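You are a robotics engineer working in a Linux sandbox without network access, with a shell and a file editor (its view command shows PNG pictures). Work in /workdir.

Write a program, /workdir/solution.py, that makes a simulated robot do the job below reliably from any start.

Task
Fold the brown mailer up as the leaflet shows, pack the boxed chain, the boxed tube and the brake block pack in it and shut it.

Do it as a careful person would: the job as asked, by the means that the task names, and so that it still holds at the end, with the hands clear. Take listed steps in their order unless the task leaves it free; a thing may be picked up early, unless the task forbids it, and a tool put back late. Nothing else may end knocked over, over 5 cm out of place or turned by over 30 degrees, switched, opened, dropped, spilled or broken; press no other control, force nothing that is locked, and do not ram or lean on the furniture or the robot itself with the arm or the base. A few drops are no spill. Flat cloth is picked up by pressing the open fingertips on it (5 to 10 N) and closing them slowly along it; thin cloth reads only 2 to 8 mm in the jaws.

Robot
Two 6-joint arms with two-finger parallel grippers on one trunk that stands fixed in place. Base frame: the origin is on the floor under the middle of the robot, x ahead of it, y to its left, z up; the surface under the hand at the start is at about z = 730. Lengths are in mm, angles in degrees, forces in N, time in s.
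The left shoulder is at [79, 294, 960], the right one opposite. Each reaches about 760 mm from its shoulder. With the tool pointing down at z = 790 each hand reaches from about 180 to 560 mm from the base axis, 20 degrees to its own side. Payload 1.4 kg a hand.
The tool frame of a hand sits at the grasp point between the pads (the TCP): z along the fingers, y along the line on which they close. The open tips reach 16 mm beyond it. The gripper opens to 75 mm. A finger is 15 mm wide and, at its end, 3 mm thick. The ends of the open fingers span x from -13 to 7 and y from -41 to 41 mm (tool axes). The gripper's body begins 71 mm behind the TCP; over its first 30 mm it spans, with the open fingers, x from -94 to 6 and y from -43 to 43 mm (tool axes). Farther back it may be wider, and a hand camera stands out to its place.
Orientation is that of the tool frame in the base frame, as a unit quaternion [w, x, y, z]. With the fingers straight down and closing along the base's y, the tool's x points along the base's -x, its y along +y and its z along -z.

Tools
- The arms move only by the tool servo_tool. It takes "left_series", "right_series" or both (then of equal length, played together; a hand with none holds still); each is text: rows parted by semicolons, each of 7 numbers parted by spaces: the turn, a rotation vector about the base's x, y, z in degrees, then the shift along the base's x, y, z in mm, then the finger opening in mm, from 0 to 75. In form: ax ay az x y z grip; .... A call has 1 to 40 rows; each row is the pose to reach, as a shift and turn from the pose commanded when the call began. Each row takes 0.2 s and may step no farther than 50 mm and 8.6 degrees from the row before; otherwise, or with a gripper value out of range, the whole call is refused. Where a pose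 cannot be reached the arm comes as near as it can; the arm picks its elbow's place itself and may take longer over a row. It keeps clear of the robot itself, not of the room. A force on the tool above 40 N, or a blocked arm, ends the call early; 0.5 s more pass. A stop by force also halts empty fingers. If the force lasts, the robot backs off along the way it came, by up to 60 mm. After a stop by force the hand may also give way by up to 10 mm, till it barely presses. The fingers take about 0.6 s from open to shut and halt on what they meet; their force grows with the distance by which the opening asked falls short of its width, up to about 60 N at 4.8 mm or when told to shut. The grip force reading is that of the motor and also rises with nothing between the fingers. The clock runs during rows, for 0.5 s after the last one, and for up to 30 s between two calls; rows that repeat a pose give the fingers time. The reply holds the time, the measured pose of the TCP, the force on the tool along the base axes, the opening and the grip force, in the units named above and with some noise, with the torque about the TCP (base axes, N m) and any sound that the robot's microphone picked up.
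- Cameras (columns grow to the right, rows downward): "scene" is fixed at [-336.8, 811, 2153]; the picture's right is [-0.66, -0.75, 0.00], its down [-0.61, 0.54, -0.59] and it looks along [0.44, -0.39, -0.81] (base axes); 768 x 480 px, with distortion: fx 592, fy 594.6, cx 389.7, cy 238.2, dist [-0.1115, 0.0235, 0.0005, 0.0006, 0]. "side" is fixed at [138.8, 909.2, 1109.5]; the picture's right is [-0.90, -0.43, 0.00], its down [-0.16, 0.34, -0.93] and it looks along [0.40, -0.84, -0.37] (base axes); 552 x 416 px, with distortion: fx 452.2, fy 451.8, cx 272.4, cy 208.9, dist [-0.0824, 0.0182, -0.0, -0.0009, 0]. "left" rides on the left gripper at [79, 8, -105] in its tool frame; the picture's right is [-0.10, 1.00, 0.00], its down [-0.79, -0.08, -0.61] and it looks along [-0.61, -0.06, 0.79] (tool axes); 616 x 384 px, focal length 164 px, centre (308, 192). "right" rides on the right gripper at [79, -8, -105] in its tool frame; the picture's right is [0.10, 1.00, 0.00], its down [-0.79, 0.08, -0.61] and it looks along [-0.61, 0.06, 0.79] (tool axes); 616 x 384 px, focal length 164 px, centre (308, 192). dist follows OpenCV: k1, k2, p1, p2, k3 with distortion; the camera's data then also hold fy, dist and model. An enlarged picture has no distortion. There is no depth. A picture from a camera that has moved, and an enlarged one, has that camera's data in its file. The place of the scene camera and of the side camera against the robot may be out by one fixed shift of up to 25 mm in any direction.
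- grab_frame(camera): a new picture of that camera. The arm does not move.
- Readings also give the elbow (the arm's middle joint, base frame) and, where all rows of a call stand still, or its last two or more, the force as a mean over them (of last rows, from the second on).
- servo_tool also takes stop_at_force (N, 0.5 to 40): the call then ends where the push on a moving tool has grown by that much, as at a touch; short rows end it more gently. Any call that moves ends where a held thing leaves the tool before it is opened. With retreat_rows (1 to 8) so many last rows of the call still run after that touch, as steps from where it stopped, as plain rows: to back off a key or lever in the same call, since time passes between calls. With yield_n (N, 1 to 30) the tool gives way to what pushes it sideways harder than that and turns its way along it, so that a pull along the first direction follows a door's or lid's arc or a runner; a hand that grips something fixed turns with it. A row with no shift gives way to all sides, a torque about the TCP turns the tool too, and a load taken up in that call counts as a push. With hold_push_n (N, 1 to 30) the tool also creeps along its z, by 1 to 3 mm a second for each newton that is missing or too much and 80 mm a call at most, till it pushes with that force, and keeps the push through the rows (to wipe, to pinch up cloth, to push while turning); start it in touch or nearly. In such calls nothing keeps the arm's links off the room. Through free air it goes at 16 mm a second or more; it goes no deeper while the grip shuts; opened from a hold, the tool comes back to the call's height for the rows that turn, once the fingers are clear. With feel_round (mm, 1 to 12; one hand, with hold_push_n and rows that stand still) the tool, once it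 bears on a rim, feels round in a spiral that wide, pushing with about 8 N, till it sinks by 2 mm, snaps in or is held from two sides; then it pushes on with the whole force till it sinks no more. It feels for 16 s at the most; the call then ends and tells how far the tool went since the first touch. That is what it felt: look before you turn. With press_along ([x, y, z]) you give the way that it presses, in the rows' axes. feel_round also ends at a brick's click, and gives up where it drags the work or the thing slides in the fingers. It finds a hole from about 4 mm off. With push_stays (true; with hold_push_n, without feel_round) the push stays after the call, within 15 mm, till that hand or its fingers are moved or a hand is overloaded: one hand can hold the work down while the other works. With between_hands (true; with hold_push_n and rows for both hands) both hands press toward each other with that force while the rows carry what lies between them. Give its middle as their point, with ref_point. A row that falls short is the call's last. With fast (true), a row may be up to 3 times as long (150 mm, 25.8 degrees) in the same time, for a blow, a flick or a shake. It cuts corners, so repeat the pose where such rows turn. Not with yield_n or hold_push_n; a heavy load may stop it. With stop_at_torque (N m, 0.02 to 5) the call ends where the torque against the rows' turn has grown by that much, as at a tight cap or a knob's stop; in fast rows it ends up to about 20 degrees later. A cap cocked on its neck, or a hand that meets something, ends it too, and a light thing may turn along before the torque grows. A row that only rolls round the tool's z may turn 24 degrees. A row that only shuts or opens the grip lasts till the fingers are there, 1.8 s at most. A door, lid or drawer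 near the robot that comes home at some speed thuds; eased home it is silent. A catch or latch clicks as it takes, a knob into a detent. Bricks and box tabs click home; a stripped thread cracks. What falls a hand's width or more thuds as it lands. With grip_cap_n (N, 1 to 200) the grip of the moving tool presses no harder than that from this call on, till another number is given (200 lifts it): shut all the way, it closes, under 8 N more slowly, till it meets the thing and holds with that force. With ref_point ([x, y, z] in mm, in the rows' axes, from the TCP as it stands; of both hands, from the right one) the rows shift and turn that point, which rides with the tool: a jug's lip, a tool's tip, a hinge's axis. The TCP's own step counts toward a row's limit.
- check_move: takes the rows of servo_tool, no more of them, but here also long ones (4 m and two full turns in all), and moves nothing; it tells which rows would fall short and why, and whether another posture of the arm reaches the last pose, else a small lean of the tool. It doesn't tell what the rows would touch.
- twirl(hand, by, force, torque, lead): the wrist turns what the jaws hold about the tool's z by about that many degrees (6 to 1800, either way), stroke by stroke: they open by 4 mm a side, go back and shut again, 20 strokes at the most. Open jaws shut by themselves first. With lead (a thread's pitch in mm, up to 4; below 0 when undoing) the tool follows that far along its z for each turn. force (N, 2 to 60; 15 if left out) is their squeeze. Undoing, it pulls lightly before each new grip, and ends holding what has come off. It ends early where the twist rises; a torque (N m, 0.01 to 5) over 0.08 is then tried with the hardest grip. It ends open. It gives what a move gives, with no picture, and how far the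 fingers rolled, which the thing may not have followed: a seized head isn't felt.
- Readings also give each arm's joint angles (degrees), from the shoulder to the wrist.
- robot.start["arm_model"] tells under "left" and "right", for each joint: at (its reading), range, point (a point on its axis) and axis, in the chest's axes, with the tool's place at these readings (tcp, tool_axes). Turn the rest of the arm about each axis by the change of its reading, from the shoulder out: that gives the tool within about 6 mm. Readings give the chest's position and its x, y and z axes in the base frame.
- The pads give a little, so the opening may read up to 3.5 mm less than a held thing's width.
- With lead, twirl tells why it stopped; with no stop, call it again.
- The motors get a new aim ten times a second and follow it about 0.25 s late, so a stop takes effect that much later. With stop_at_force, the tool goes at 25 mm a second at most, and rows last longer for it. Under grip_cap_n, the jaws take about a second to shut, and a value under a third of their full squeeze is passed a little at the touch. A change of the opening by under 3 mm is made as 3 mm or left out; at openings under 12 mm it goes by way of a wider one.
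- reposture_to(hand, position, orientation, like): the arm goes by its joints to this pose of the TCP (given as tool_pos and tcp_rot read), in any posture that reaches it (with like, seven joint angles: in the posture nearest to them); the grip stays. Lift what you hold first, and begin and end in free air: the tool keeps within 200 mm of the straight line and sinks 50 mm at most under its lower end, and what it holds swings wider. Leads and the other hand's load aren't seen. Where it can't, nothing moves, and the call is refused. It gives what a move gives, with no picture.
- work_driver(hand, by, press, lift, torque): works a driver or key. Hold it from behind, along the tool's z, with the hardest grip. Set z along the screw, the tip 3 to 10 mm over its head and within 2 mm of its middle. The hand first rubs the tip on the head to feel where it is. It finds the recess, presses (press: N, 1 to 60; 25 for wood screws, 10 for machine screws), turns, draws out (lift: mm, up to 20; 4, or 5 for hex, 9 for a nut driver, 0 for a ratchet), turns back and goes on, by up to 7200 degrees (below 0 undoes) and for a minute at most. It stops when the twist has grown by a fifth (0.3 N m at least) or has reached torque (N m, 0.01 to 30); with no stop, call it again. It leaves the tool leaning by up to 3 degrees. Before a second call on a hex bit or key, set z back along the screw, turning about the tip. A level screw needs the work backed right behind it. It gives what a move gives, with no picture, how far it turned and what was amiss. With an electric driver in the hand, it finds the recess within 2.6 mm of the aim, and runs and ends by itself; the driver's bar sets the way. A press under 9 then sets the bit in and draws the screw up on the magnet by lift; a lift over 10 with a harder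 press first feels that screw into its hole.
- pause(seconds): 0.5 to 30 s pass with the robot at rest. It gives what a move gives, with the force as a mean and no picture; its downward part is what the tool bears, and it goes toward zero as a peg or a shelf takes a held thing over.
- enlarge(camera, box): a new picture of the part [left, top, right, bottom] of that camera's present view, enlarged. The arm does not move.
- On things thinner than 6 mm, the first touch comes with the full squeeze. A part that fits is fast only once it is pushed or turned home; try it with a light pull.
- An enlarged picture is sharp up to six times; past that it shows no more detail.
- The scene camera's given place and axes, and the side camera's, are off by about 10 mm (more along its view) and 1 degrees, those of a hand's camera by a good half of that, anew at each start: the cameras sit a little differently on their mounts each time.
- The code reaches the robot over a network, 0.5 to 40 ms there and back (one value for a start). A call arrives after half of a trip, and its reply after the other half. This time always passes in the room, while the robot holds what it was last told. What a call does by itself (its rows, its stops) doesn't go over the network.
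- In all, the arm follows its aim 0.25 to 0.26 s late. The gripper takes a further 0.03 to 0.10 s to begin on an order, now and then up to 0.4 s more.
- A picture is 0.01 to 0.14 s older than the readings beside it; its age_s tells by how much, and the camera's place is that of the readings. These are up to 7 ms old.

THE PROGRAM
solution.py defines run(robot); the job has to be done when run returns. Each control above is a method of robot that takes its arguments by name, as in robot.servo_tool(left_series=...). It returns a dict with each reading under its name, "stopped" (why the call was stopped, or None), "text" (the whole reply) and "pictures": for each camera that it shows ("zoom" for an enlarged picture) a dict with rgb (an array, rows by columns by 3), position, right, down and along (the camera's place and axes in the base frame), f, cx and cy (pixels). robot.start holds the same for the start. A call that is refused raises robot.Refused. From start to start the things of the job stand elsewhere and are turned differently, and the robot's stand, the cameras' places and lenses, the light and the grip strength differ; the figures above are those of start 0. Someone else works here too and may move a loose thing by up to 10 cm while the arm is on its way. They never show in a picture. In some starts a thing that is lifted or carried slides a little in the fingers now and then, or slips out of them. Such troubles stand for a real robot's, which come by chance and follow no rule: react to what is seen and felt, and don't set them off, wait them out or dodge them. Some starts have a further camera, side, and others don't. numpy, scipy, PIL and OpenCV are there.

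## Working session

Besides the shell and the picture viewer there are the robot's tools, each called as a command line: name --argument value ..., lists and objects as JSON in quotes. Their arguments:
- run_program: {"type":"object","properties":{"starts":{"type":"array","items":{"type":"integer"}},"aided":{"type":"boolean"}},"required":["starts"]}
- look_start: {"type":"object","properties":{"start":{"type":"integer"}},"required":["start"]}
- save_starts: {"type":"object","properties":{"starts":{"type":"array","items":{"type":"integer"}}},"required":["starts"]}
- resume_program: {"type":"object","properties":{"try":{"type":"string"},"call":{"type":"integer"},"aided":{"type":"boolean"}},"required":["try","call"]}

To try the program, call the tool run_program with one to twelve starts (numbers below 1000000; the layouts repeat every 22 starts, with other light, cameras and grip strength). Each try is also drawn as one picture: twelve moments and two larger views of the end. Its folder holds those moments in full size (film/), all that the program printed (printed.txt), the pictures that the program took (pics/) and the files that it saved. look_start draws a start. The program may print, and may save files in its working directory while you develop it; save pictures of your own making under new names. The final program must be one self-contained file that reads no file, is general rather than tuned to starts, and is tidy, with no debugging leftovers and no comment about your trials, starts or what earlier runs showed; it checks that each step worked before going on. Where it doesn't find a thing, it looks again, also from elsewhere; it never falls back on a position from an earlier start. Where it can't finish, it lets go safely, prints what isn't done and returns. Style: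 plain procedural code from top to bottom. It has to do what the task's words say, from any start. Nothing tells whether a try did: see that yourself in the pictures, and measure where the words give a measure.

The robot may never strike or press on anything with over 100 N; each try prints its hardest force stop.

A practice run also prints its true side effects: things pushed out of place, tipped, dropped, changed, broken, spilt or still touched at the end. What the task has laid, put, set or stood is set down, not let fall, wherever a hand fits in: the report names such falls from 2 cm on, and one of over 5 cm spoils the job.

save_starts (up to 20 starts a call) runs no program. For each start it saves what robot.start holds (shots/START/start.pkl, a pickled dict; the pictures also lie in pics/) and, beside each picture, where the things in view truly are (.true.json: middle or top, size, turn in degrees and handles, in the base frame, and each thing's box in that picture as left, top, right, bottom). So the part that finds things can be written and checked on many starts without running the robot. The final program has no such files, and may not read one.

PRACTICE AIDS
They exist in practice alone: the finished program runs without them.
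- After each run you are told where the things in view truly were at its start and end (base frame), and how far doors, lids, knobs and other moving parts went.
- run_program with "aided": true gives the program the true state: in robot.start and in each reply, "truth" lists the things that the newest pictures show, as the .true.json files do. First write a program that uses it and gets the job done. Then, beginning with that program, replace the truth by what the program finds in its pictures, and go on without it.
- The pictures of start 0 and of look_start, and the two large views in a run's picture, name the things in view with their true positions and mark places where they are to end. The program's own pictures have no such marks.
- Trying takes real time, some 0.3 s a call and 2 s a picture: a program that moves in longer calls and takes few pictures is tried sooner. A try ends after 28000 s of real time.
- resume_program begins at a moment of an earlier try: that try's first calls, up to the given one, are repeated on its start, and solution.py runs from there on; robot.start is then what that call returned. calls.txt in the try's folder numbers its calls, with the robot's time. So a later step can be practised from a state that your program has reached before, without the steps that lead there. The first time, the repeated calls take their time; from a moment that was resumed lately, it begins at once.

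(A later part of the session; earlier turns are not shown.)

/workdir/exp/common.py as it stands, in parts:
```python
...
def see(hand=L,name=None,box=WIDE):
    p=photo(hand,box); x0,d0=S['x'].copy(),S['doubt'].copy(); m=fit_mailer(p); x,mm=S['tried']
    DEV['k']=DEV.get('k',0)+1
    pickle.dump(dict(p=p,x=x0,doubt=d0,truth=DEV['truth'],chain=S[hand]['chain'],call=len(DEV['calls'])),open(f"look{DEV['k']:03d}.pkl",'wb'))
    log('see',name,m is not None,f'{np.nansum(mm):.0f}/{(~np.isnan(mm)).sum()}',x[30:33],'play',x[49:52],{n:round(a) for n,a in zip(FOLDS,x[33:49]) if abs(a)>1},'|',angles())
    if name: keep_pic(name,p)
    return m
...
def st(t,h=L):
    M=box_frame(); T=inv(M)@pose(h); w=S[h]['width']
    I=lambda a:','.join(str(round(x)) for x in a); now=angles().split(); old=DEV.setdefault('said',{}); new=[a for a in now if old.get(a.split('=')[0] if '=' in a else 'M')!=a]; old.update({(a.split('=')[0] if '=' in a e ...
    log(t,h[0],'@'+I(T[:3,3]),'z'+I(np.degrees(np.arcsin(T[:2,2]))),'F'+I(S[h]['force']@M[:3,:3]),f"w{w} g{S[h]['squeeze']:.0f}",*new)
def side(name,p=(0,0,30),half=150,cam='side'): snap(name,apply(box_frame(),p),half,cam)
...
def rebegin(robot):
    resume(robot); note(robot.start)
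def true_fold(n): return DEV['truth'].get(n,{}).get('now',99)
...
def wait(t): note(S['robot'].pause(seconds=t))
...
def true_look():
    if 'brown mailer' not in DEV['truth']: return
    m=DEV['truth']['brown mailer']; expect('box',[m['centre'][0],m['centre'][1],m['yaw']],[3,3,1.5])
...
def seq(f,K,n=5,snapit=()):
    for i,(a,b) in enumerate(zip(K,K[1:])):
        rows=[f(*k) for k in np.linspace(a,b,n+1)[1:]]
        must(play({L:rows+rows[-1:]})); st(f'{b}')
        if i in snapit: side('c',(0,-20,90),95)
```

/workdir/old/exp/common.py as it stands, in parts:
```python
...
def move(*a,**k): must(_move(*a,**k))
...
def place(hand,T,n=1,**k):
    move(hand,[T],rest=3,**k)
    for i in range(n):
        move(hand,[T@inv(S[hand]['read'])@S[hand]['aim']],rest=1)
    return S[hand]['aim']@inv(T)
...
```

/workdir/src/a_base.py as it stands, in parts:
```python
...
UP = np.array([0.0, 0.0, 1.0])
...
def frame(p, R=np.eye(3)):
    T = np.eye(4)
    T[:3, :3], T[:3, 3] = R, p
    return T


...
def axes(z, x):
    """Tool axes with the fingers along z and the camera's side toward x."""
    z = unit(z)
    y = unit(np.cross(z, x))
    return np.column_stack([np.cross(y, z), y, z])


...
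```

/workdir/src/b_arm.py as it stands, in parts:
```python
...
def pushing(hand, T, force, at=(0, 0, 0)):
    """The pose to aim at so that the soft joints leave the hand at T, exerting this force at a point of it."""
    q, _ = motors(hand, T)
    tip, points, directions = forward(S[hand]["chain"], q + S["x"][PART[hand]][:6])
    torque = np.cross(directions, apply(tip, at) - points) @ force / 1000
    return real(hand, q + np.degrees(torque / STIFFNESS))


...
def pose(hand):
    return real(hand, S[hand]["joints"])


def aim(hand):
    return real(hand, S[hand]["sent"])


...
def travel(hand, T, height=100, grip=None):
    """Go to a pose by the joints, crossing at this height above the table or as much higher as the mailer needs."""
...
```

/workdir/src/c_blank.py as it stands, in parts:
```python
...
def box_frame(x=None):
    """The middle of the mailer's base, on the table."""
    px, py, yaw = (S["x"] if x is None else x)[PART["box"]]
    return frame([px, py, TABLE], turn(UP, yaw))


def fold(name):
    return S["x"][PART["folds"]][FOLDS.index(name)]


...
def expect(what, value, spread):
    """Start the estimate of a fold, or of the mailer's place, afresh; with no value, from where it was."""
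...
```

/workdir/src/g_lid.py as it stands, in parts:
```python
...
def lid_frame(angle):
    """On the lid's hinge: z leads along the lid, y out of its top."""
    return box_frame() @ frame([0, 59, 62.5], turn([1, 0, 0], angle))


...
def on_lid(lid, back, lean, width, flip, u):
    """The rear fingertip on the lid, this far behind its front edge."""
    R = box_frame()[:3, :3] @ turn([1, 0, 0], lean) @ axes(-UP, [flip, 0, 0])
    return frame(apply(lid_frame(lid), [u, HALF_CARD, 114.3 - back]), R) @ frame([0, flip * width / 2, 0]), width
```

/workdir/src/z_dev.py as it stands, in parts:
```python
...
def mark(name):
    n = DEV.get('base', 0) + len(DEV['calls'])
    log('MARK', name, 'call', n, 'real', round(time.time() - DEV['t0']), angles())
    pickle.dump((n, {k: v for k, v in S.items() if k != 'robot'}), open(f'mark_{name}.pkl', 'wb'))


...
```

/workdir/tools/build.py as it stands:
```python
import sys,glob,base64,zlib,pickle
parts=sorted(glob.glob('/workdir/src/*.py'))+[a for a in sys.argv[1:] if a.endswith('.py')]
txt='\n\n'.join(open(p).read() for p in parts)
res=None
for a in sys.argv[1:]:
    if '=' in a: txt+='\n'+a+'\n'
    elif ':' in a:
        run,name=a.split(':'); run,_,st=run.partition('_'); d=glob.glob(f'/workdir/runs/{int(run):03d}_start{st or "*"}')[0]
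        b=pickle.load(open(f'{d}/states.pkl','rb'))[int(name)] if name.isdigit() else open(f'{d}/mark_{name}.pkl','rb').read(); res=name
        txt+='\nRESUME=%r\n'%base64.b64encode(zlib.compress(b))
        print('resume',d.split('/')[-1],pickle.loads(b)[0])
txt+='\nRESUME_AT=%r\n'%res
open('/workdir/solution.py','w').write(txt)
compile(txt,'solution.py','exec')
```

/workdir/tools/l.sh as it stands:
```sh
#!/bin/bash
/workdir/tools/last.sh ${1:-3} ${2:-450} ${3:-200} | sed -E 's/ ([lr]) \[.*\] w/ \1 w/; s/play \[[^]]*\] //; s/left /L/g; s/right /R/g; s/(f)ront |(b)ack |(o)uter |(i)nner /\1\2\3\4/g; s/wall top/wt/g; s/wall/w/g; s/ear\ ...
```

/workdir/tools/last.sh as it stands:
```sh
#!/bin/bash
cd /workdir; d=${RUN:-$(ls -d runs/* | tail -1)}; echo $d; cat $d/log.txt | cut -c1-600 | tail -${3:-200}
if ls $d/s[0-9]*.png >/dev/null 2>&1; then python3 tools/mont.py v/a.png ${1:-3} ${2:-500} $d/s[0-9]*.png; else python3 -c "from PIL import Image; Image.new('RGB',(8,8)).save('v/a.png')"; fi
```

View /workdir/v/a.png

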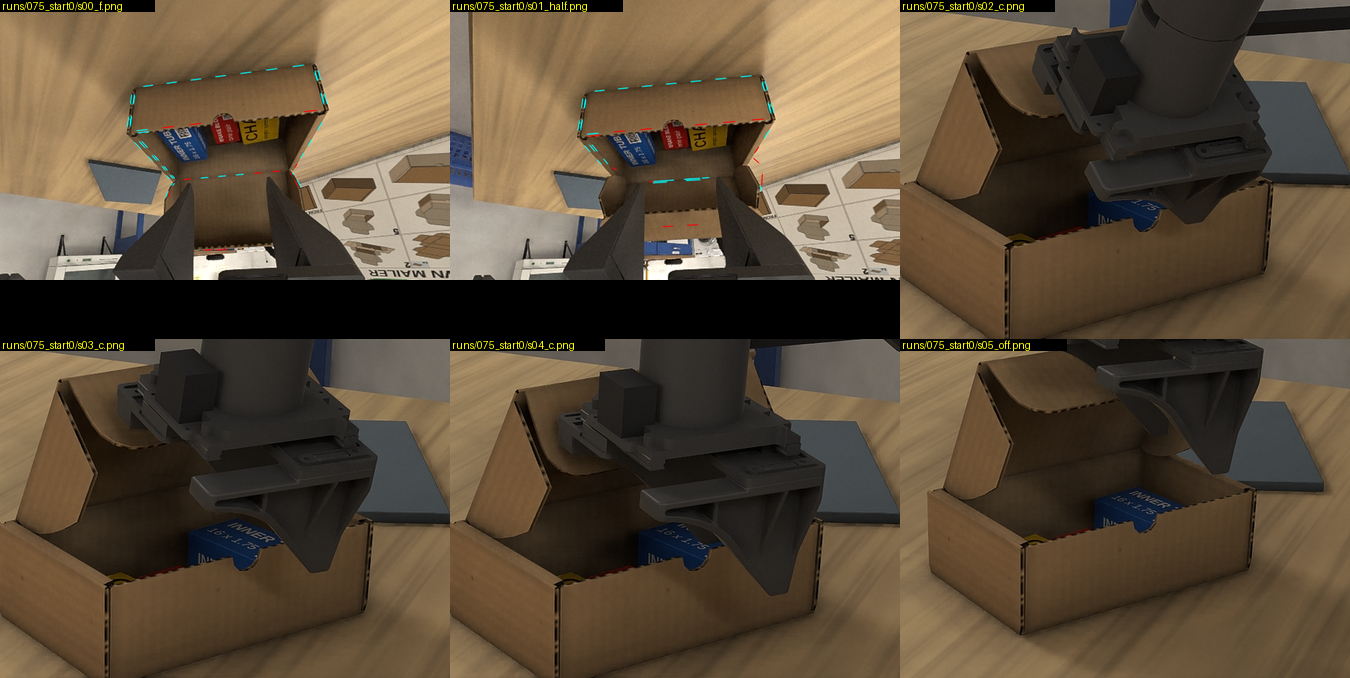

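```bash
cd /workdir && cat > exp/e39.py <<'EOF'
def top_view(name):
    true_look(); travel(L,box_frame()@frame([70,-20,190],axes([-.2,0,-1],[1,0,0])),130,75); move(L,[],rest=2); true_look(); assert see(L,name) is not None
def main(robot):
    rebegin(robot)
    def Bk(lid,back,lean,w,f):
        T,w=on_lid(lid,back,lean,w,1,15); return pushing(L,T,-f*lid_frame(lid)[:3,1],[0,-w/2,0]),w
    move(L,[frame(40*UP)@aim(L)])
    expect('lid',33,5); expect('tuck flap',89,4); top_view('half'); mark('half')
    a=fold('lid')
    travel(L,Bk(a-8,0,10,75,0)[0],160,75); place(L,[Bk(a-5,33,10,75,0)[0]]); st('on')
    seq(Bk,[(a-5,33,10,75,0),(a,34,10,75,1),(50,35,19,75,3),(50,35,19,40,3),(60,35,29,40,3),(69,35,38,40,3)],6,snapit=(2,4)); mark('entry')
    assert true_fold('tuck flap')>98 and true_fold('lid')>55
    seq(Bk,[(69,35,38,40,3),(71,35,24,46,3),(73,35,15,62,3),(80,35,5,70,3),(90,35,5,70,3)],snapit=(1,3))
    move(L,[pushing(L,aim(L),-8*UP)],rest=2); st('pressed'); wait(10); st('held'); mark('pressed')
    move(L,[frame(60*UP)@pose(L)],speed=50,rest=3); st('off'); side('off',(0,-20,70),110); wait(20); st('later')
EOF
python3 tools/build.py exp/common.py exp/e39.py 75:560 && python3 tools/dry.py
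```

```text
resume 075_start0 560
dry ok
```

resume_program --try "075_start0" --call 560 --aided true

```text
start 0: the program ran to its end; ended at 1218 s after 26 calls; force stops 0; side effects: none; picture: runs/076_start0/film.png
truly, at the start (base frame, mm): brown mailer middle [407.0, 270.0, 731.0], turned -61.0 degrees; boxed chain middle [454.0, -181.0, 749.0], turned -156.0 degrees; brown mailer inside top [410.0, 272.0, 733.0], turned -61.0 degrees; boxed tube middle [486.0, -257.0, 755.0], turned -159.0 degrees; brake block pack middle [424.0, -111.0, 748.0], turned -157.0 degrees; brown mailer front wall middle [329.0, 226.0, 731.0], turned to 0.0 degrees (shut 90.0, open 0.0); brown mailer right front ear middle [389.0, 121.0, 731.0], turned to -0.0 degrees (shut 90.0, open 0.0); bicycle spares board middle [455.0, -183.0, 734.0], turned -157.0 degrees; brown mailer right outer wall middle [470.0, 157.0, 731.0], turned to -0.0 degrees (shut 90.0, open 0.0); brown mailer left front ear middle [271.0, 333.0, 731.0], turned to -0.0 degrees (shut 90.0, open 0.0); brown mailer right wall top middle [486.0, 127.0, 731.0], turned to 0.0 degrees (shut 90.0, open 0.0); brown mailer back wall middle [485.0, 313.0, 731.0], turned to -0.0 degrees (shut 90.0, open 0.0); brown mailer right inner wall middle [502.0, 98.0, 731.0], turned to 0.0 degrees (shut 90.0, open 0.0); brown mailer left outer wall middle [344.0, 382.0, 731.0], turned to -0.0 degrees (shut 90.0, open 0.0); brown mailer right back ear middle [543.0, 207.0, 731.0], turned to 0.0 degrees (shut 90.0, open 0.0); brown mailer left wall top middle [328.0, 412.0, 731.0], turned to 0.0 degrees (shut 90.0, open 0.0)
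truly, at the end (base frame, mm): brown mailer middle [432.0, 163.0, 731.0], turned -129.0 degrees; boxed chain middle [453.0, 203.0, 743.0], turned 148.0 degrees; brown mailer inside top [435.0, 160.0, 733.0], turned -129.0 degrees; boxed tube middle [397.0, 113.0, 749.0], turned 145.0 degrees; brake block pack middle [426.0, 165.0, 742.0], turned 145.0 degrees; brown mailer tuck flap middle [392.0, 195.0, 812.0], turned to 103.5 degrees (shut 90.0, open 0.0); brown mailer lid middle [437.0, 159.0, 816.0], turned to 65.3 degrees (shut 90.0, open 0.0); brown mailer front wall middle [386.0, 200.0, 762.0], turned to 89.6 degrees (shut 90.0, open 0.0); brown mailer right lid wing middle [374.0, 98.0, 796.0], turned to 88.8 degrees (shut 90.0, open 0.0); brown mailer right wall top middle [372.0, 89.0, 793.0], turned to 83.4 degrees (shut 90.0, open 0.0); brown mailer left lid wing middle [483.0, 233.0, 796.0], turned to 91.9 degrees (shut 90.0, open 0.0); brown mailer left wall top middle [492.0, 237.0, 793.0], turned to 80.8 degrees (shut 90.0, open 0.0); brown mailer right inner wall middle [374.0, 92.0, 763.0], turned to 95.9 degrees (shut 90.0, open 0.0); brown mailer right outer wall middle [370.0, 87.0, 762.0], turned to 89.6 degrees (shut 90.0, open 0.0); brown mailer left front ear middle [467.0, 258.0, 761.0], turned to 89.5 degrees (shut 90.0, open 0.0); brown mailer back wall middle [478.0, 126.0, 762.0], turned to 90.7 degrees (shut 90.0, open 0.0)
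truly, parts that move: brown mailer front wall turns from 90 (shut) to 0 (open) degrees: 0 at the start, 0 to 89.7 on the way, 89.6 at the end; brown mailer right front ear turns from 90 (shut) to 0 (open) degrees: -0 at the start, -0 to -0 on the way, -0 at the end; brown mailer right outer wall turns from 90 (shut) to 0 (open) degrees: -0 at the start, -0 to 89.6 on the way, 89.6 at the end; brown mailer left front ear turns from 90 (shut) to 0 (open) degrees: -0 at the start, -0 to 89.5 on the way, 89.5 at the end; brown mailer right wall top turns from 90 (shut) to 0 (open) degrees: 0 at the start, 0 to 83.4 on the way, 83.4 at the end; brown mailer back wall turns from 90 (shut) to 0 (open) degrees: -0 at the start, -0 to 91.3 on the way, 90.7 at the end; brown mailer right inner wall turns from 90 (shut) to 0 (open) degrees: 0 at the start, 0 to 95.9 on the way, 95.9 at the end; brown mailer left outer wall turns from 90 (shut) to 0 (open) degrees: -0 at the start, -0 to 89.6 on the way, 89.6 at the end
```

```bash
cd /workdir && tools/l.sh 3 450 | sed -E 's/Lfe.*Liw//; s/Rfe.*Riw//'
```

```text
runs/076_start0
[564 1160s] see half True 36/53 [ 431.9  162.1 -129. ] {fw:87, bw:90, lid:27, tuck flap:79, :98, Llid wing:89, :97, Rlid wing:90} | M433,163,731,-129,t0 BW=91 FW=90 LIW=98 LLW=92 L
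[564 1160s] MARK half call 564 real 90 M433,163,731,-129,t0 BW=91 FW=90 LIW=98 LLW=92 LWT=81 LID=26 RIW=96 RLW=90 ROW=90 RWT=83 TF=83
[567 1165s] on l @15,-6,132 z0,10 F2,-5,0 w75.0 g0 M433,163,731,-129,t0 BW=91 FW=90 LIW=98 LLW=92 LWT=81 LID=26 RIW=96 RLW=90 ROW=90 RWT=83 TF=83
[568 1167s] (np.float64(26.52139415849495), 34, 10, 75, 1) l @16,-18,127 z0,9 F-2,6,-2 w75.0 g0 LID=30
[569 1169s] (50, 35, 19, 75, 3) l @15,-43,99 z0,17 F-1,6,0 w75.0 g0 LID=53
[570 1171s] (50, 35, 19, 40, 3) l @16,-31,105 z0,16 F3,-5,1 w49.0 g1 M432,163,731,-129,t0 LID=52 TF=97
[573 1174s] (60, 35, 29, 40, 3) l @15,-36,88 z0,26 F-2,4,0 w38.2 g1 LFE=90 LID=65 TF=107
[574 1176s] (69, 35, 38, 40, 3) l @17,-33,81 z1,37 F0,-1,9 w39.6 g2 LID=66 TF=116
[575 1176s] MARK entry call 575 real 116 M432,163,731,-129,t0 BW=91 FW=90 LFE=90 LLW=92 LWT=81 LID=66 RIW=96 RLW=90 ROW=90 RWT=83 TF=116
[576 1177s] (71, 35, 24, 46, 3) l @16,-38,82 z0,23 F2,-3,2 w46.1 g1 LID=68 TF=104
[577 1179s] (73, 35, 15, 62, 3) l @15,-46,80 z0,15 F0,-1,4 w62.1 g1 LID=69 RLW=89
[579 1181s] (80, 35, 5, 70, 3) l @14,-52,76 z0,5 F2,-4,2 w69.9 g1 LID=76 TF=101
[580 1183s] (90, 35, 5, 70, 3) l @16,-52,68 z1,6 F-3,-1,18 w69.7 g0 LID=82 TF=97
[582 1184s] pressed l @16,-51,67 z1,6 F-2,-5,24 w69.7 g0 BW=89 LID=83 TF=95
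[583 1194s] held l @16,-51,67 z1,6 F-2,-5,24 w69.7 g0 LID=84
[583 1194s] MARK pressed call 583 real 157 M432,163,731,-129,t0 BW=89 FW=90 LFE=90 LLW=92 LWT=81 LID=84 RIW=96 RLW=89 ROW=90 RWT=83 TF=95
[584 1197s] off l @14,-51,127 z1,6 F-2,4,-2 w69.8 g0 BW=91 LID=65 TF=104
[586 1218s] later l @14,-51,127 z1,6 F-1,5,-2 w69.8 g0
[586 1218s] real time 176.0084834098816
```

View /workdir/v/a.png

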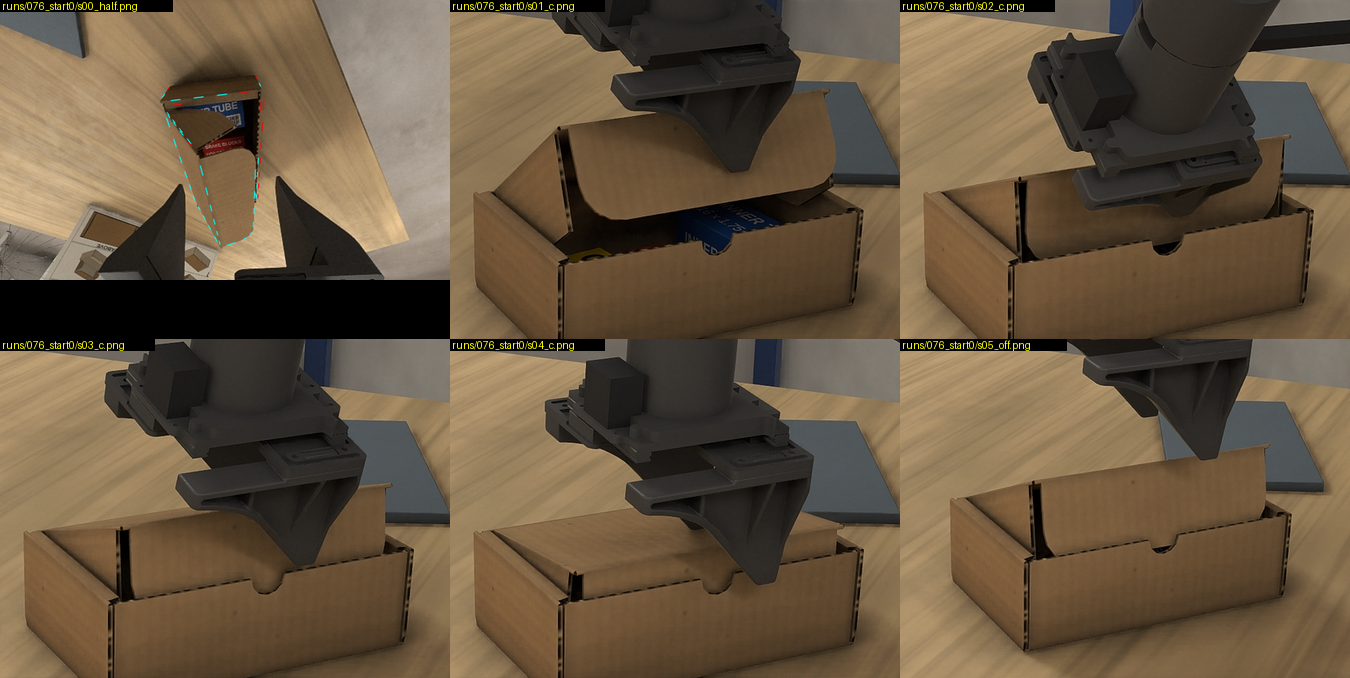

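```bash
cd /workdir; ls; wc -l src/*.py exp/common.py
```

```text
exp
old
pics
runs
shots
solution.py
src
start0
tools
v
   67 src/a_base.py
  201 src/b_arm.py
  131 src/c_blank.py
  186 src/d_see.py
  160 src/e_crease.py
   36 src/f_walls.py
   31 src/g_lid.py
  111 src/z_dev.py
   73 exp/common.py
  996 total
```

```bash
cd /workdir; cat src/a_base.py src/b_arm.py
```

```text
import re

import numpy as np
import cv2
from scipy.ndimage import gaussian_filter1d
from scipy.optimize import least_squares
from scipy.spatial.transform import Rotation

HANDS = ("left", "right")
TABLE = 730.0
TIP = np.array([0.0, 0.0, 16.0])
UP = np.array([0.0, 0.0, 1.0])
S = {}


def vec(*a):
    return np.array(a, float)


def unit(a):
    return np.asarray(a, float) / np.linalg.norm(a)


def turn(axis, degrees):
    return Rotation.from_rotvec(unit(axis) * np.radians(degrees)).as_matrix()


def rotvec(R):
    return np.degrees(Rotation.from_matrix(R).as_rotvec())


def from_rotvec(degrees):
    return Rotation.from_rotvec(np.radians(degrees)).as_matrix()


def frame(p, R=np.eye(3)):
    T = np.eye(4)
    T[:3, :3], T[:3, 3] = R, p
    return T


def inv(T):
    return frame(-T[:3, :3].T @ T[:3, 3], T[:3, :3].T)


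def apply(T, points):
    return np.asarray(points, float) @ T[:3, :3].T + T[:3, 3]


def axes(z, x):
    """Tool axes with the fingers along z and the camera's side toward x."""
    z = unit(z)
    y = unit(np.cross(z, x))
    return np.column_stack([np.cross(y, z), y, z])


def between(A, B, s):
    R = from_rotvec(s * rotvec(B[:3, :3] @ A[:3, :3].T)) @ A[:3, :3]
    return frame(A[:3, 3] + s * (B[:3, 3] - A[:3, 3]), R)


def sin(degrees):
    return np.sin(np.radians(degrees))


def cos(degrees):
    return np.cos(np.radians(degrees))
# ---------------------------------------------------------------- the arms
# Every pose is that of the point between the fingertips. S["x"] holds all that is estimated from pictures:
# each arm's errors (6 joints, 6 of the camera's mount, 3 of its foot), the mailer's place and its folds.
PART = {"left": slice(0, 15), "right": slice(15, 30), "box": slice(30, 33), "folds": slice(33, 49),
        "play": slice(49, 55)}
STIFFNESS = np.array([300.0, 300.0, 300.0, 12.0, 11.0, 10.0])
SQUARE = np.array([0.0, 0.0, 90.0, 90.0, 90.0, 0.0])
WRIST_LAG = np.array([0.0, 0.0, 0.0, 0.13, 0.13, 0.13])


def arm_chain(model, chest):
    keep = [0, 1, 3, 4, 5, 6]
    chain = {key: np.array(model[key], float)[keep] for key in ("at", "range", "point", "axis")}
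    chain["point"] = chain["point"] + chest
    R = Rotation.from_matrix(np.array(model["tool_axes"], float).T).as_matrix()
    chain["tip"] = frame(np.array(model["tcp"]) + chest, R) @ frame(TIP)
    chain["cross"] = [np.cross(np.eye(3), unit(a)) for a in chain["axis"]]
    tip, points, directions = forward(chain, SQUARE)
    chain["knots"] = [*points[:4], vec(*points[5, :2], points[4, 2])]
    chain["wrist"] = apply(inv(tip), chain["knots"][4])
    chain["sense"] = np.sign(directions.sum(1))
    return chain


def forward(chain, q):
    """The fingertips' pose at joint angles q, with each joint's point and axis."""
    R, p = np.eye(3), np.zeros(3)
    points, directions = [], []
    for K, point, axis, a in zip(chain["cross"], chain["point"], chain["axis"], np.radians(q - chain["at"])):
        points.append(R @ point + p)
        directions.append(R @ axis)
        R = R @ (np.eye(3) + np.sin(a) * K + (1 - np.cos(a)) * K @ K)
        p = points[-1] - R @ point
    return frame(p, R) @ chain["tip"], np.array(points), np.array(directions)


def inverse(chain, T):
    """Joint angles for a pose, or an array of poses, and how far each lies out of the arm's stretch (mm)."""
    foot, shoulder, elbow, knuckle, wrist = chain["knots"]
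    upper, lower = np.linalg.norm(elbow - shoulder), np.linalg.norm(knuckle - elbow)
    x, z = T[..., :3, 0], T[..., :3, 2]
    centre = T[..., :3, 3] + T[..., :3, :3] @ chain["wrist"] - foot
    swing = np.arctan2(centre[..., 1], centre[..., 0])

    def split(v):
        """A vector's part in the arm's plane, as a complex number, and its part across."""
        flat = (v[..., 0] + 1j * v[..., 1]) * np.exp(-1j * swing)
        return flat.real + 1j * v[..., 2], flat.imag

    (z_in, z_across), (x_in, x_across) = split(z), split(x)
    way = np.exp(1j * np.angle(z_in))
    span = split(centre)[0] - complex(*(shoulder - foot)[::2]) - (knuckle - wrist)[2] * way
    length = np.clip(np.abs(span), 30, upper + lower - 0.01)
    first = np.angle(span) + np.arccos((upper ** 2 + length ** 2 - lower ** 2) / (2 * upper * length))
    second = np.angle((span - upper * np.exp(1j * first)) / complex(*(knuckle - elbow)[::2]))
    x_in = x_in / way
    roll = np.arctan2(x_in.real * z_across - x_across * np.abs(z_in), -x_in.imag)
    turns = [swing, np.pi / 2 - first, first - np.pi / 2 - second, second - np.angle(1j * way),
             np.arcsin(z_across.clip(-1, 1)), roll]
    return SQUARE + chain["sense"] * np.degrees(np.stack(turns, -1)), np.abs(np.abs(span) - length)


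def real(hand, q, x=None):
    """Where the fingertips truly are when the motors read q."""
    error = (S["x"] if x is None else x)[PART[hand]]
    return frame(error[12:]) @ forward(S[hand]["chain"], q + error[:6])[0]


def motors(hand, T):
    """Motor angles for true poses, and the degrees left to the nearest joint end (below 0: out of reach)."""
    chain, error = S[hand]["chain"], S["x"][PART[hand]]
    q, short = inverse(chain, frame(-error[12:]) @ np.asarray(T))
    q = q - error[:6]
    low, high = chain["range"].T.copy()
    low[2], high[2] = 32, 162
    return q, np.minimum(q - low, high - q).min(-1) - short


def pushing(hand, T, force, at=(0, 0, 0)):
    """The pose to aim at so that the soft joints leave the hand at T, exerting this force at a point of it."""
    q, _ = motors(hand, T)
    tip, points, directions = forward(S[hand]["chain"], q + S["x"][PART[hand]][:6])
    torque = np.cross(directions, apply(tip, at) - points) @ force / 1000
    return real(hand, q + np.degrees(torque / STIFFNESS))


def note(reply):
    """Keep the newest readings."""
    for hand in HANDS:
        if hand + "_tool_pos" in reply:
            w, x, y, z = reply[hand + "_tcp_rot"]
            told = frame(reply[hand + "_tool_pos"], Rotation.from_quat([x, y, z, w]).as_matrix()) @ frame(TIP)
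            arm = S[hand]
            arm["joints"] = inverse(arm["chain"], told)[0]
            arm["force"] = np.array(reply[hand + "_force"], float)
            arm["squeeze"] = reply[hand + "_grasp_force"]
            arm["width"] = reply[hand + "_width"]
    return reply


def pose(hand):
    return real(hand, S[hand]["joints"])


def aim(hand):
    return real(hand, S[hand]["sent"])


def begin(robot):
    arm = [2.5] * 6 + [5.0] * 3 + [0.5] * 3 + [5.0, 5.0, 3.0]
    S.clear()
    S.update(robot=robot, x=np.zeros(55), doubt=np.diag(np.r_[arm, arm, np.zeros(25)] ** 2))
    for hand in HANDS:
        S[hand] = {"chain": arm_chain(robot.start["arm_model"][hand], np.array(robot.start["chest position"]))}
    note(robot.start)
    for hand in HANDS:
        S[hand].update(sent=S[hand]["joints"], grip=S[hand]["width"])


def play(rows, **options):
    """Send rows of (pose, opening) for one hand or both; tells why the arm stopped, if it did."""
    first, count = 0, len(next(iter(rows.values())))
    while first < count:
        series, ends = {}, {}
        for hand, poses in rows.items():
            chain, poses = S[hand]["chain"], poses[first:first + 40]
            start = forward(chain, S[hand]["sent"])[0] @ frame(-TIP)
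            path, room = motors(hand, [T for T, _ in poses])
            if room.min() < 0:
                return f"the {hand} hand does not reach {poses[room.argmin()][0][:3, 3].round()} {path[room.argmin()].round()}"
            path, lines = [S[hand]["sent"], *path, path[-1]], [np.zeros(7)]
            for i, (_, grip) in enumerate(poses):
                lead = WRIST_LAG * (path[i + 2] - path[i]) / 0.4 if i + 3 < len(path) else 0
                tcp = forward(chain, path[i + 1] + lead)[0] @ frame(-TIP)
                lines.append([*rotvec(tcp[:3, :3] @ start[:3, :3].T), *(tcp[:3, 3] - start[:3, 3]), grip])
            if (np.linalg.norm(np.diff(lines, axis=0)[:, :6].reshape(-1, 2, 3), axis=2) > [8.4, 49]).any():
                series["fast"] = True
            series[hand + "_series"] = ";".join(" ".join(f"{n:.3f}" for n in line) for line in lines[1:])
            ends[hand] = (path[-1], grip)
        reply = note(S["robot"].servo_tool(**series, **options))
        why = reply["stopped"] or next((reply[key] for key in reply if "out of reach" in key), None)
        for hand, (q, grip) in ends.items():
            S[hand].update(sent=q, grip=grip)
        if why:
            rows = {hand: rows.get(hand, [(aim(hand), S[hand]["grip"])] * count) for hand in HANDS}
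            for hand in HANDS:
                S[hand]["sent"] = S[hand]["joints"]
        slipped = re.search(r"row (\d+).*left the tool", str(why))
        if why and not (slipped and not S.get("carrying")):
            return why
        first += max(int(slipped[1]) - 1, 1) if slipped else 40
    return None


def rows_through(hand, poses, speed, grip=None, rest=0):
    grip = S[hand]["grip"] if grip is None else grip
    rows, A = [], aim(hand)
    for B in poses:
        way = np.linalg.norm(B[:3, 3] - A[:3, 3]) / (0.2 * speed)
        swing = np.linalg.norm(rotvec(B[:3, :3] @ A[:3, :3].T)) / np.clip(speed / 15, 2.0, 6.0)
        n = max(1, int(np.ceil(max(way, swing) - 1e-6)))
        rows += [(between(A, B, (i + 1) / n), grip) for i in range(n)]
        A = B
    return rows + [(A, grip)] * rest


def move(hand, poses, speed=150, grip=None, rest=0, **options):
    why = play({hand: rows_through(hand, poses, speed, grip, rest)}, **options)
    if why:
        raise RuntimeError(why)


def place(hand, poses, **options):
    """Move, and make up for what the joints' friction leaves of the way."""
    move(hand, poses, rest=3, **options)
    move(hand, [poses[-1] @ inv(pose(hand)) @ aim(hand)], rest=1)


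def lift_off(hand, T, height):
    """Joint angles from a pose up to a height above the table: straight up as far as that goes, then by the shoulder."""
    q, room = motors(hand, [frame(z * UP) @ T for z in np.linspace(0, max(TABLE + height - T[2, 3], 0), 8)])
    knots = list(q[:max(1, np.argmin(np.r_[room > 1, False]))])
    while real(hand, knots[-1])[2, 3] < TABLE + height - 1 and len(knots) < 40:
        knots.append(knots[-1] - [0, 2, 0, 0, 0, 0])
    return knots


def travel(hand, T, height=100, grip=None):
    """Go to a pose by the joints, crossing at this height above the table or as much higher as the mailer needs."""
    grip = S[hand]["grip"] if grip is None else grip
    for height in np.arange(height, 300, 20):
        up, down = lift_off(hand, aim(hand), height), lift_off(hand, T, height)
        if clearance([real(hand, q) for q in np.linspace(up[-1], down[-1], 24)], grip) > 12:
            break
    knots = np.array(up + down[::-1])
    way = np.r_[0, np.cumsum(np.abs(np.diff(knots, axis=0) / [5, 5, 7, 9, 10, 14]).max(1))]
    steps = np.linspace(0, way[-1], int(way[-1]) + 3)[1:]
    path = np.column_stack([np.interp(steps, way, column) for column in knots.T])
    why = play({hand: [(real(hand, q), grip) for q in path]})
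    if why:
        raise RuntimeError(why)
```

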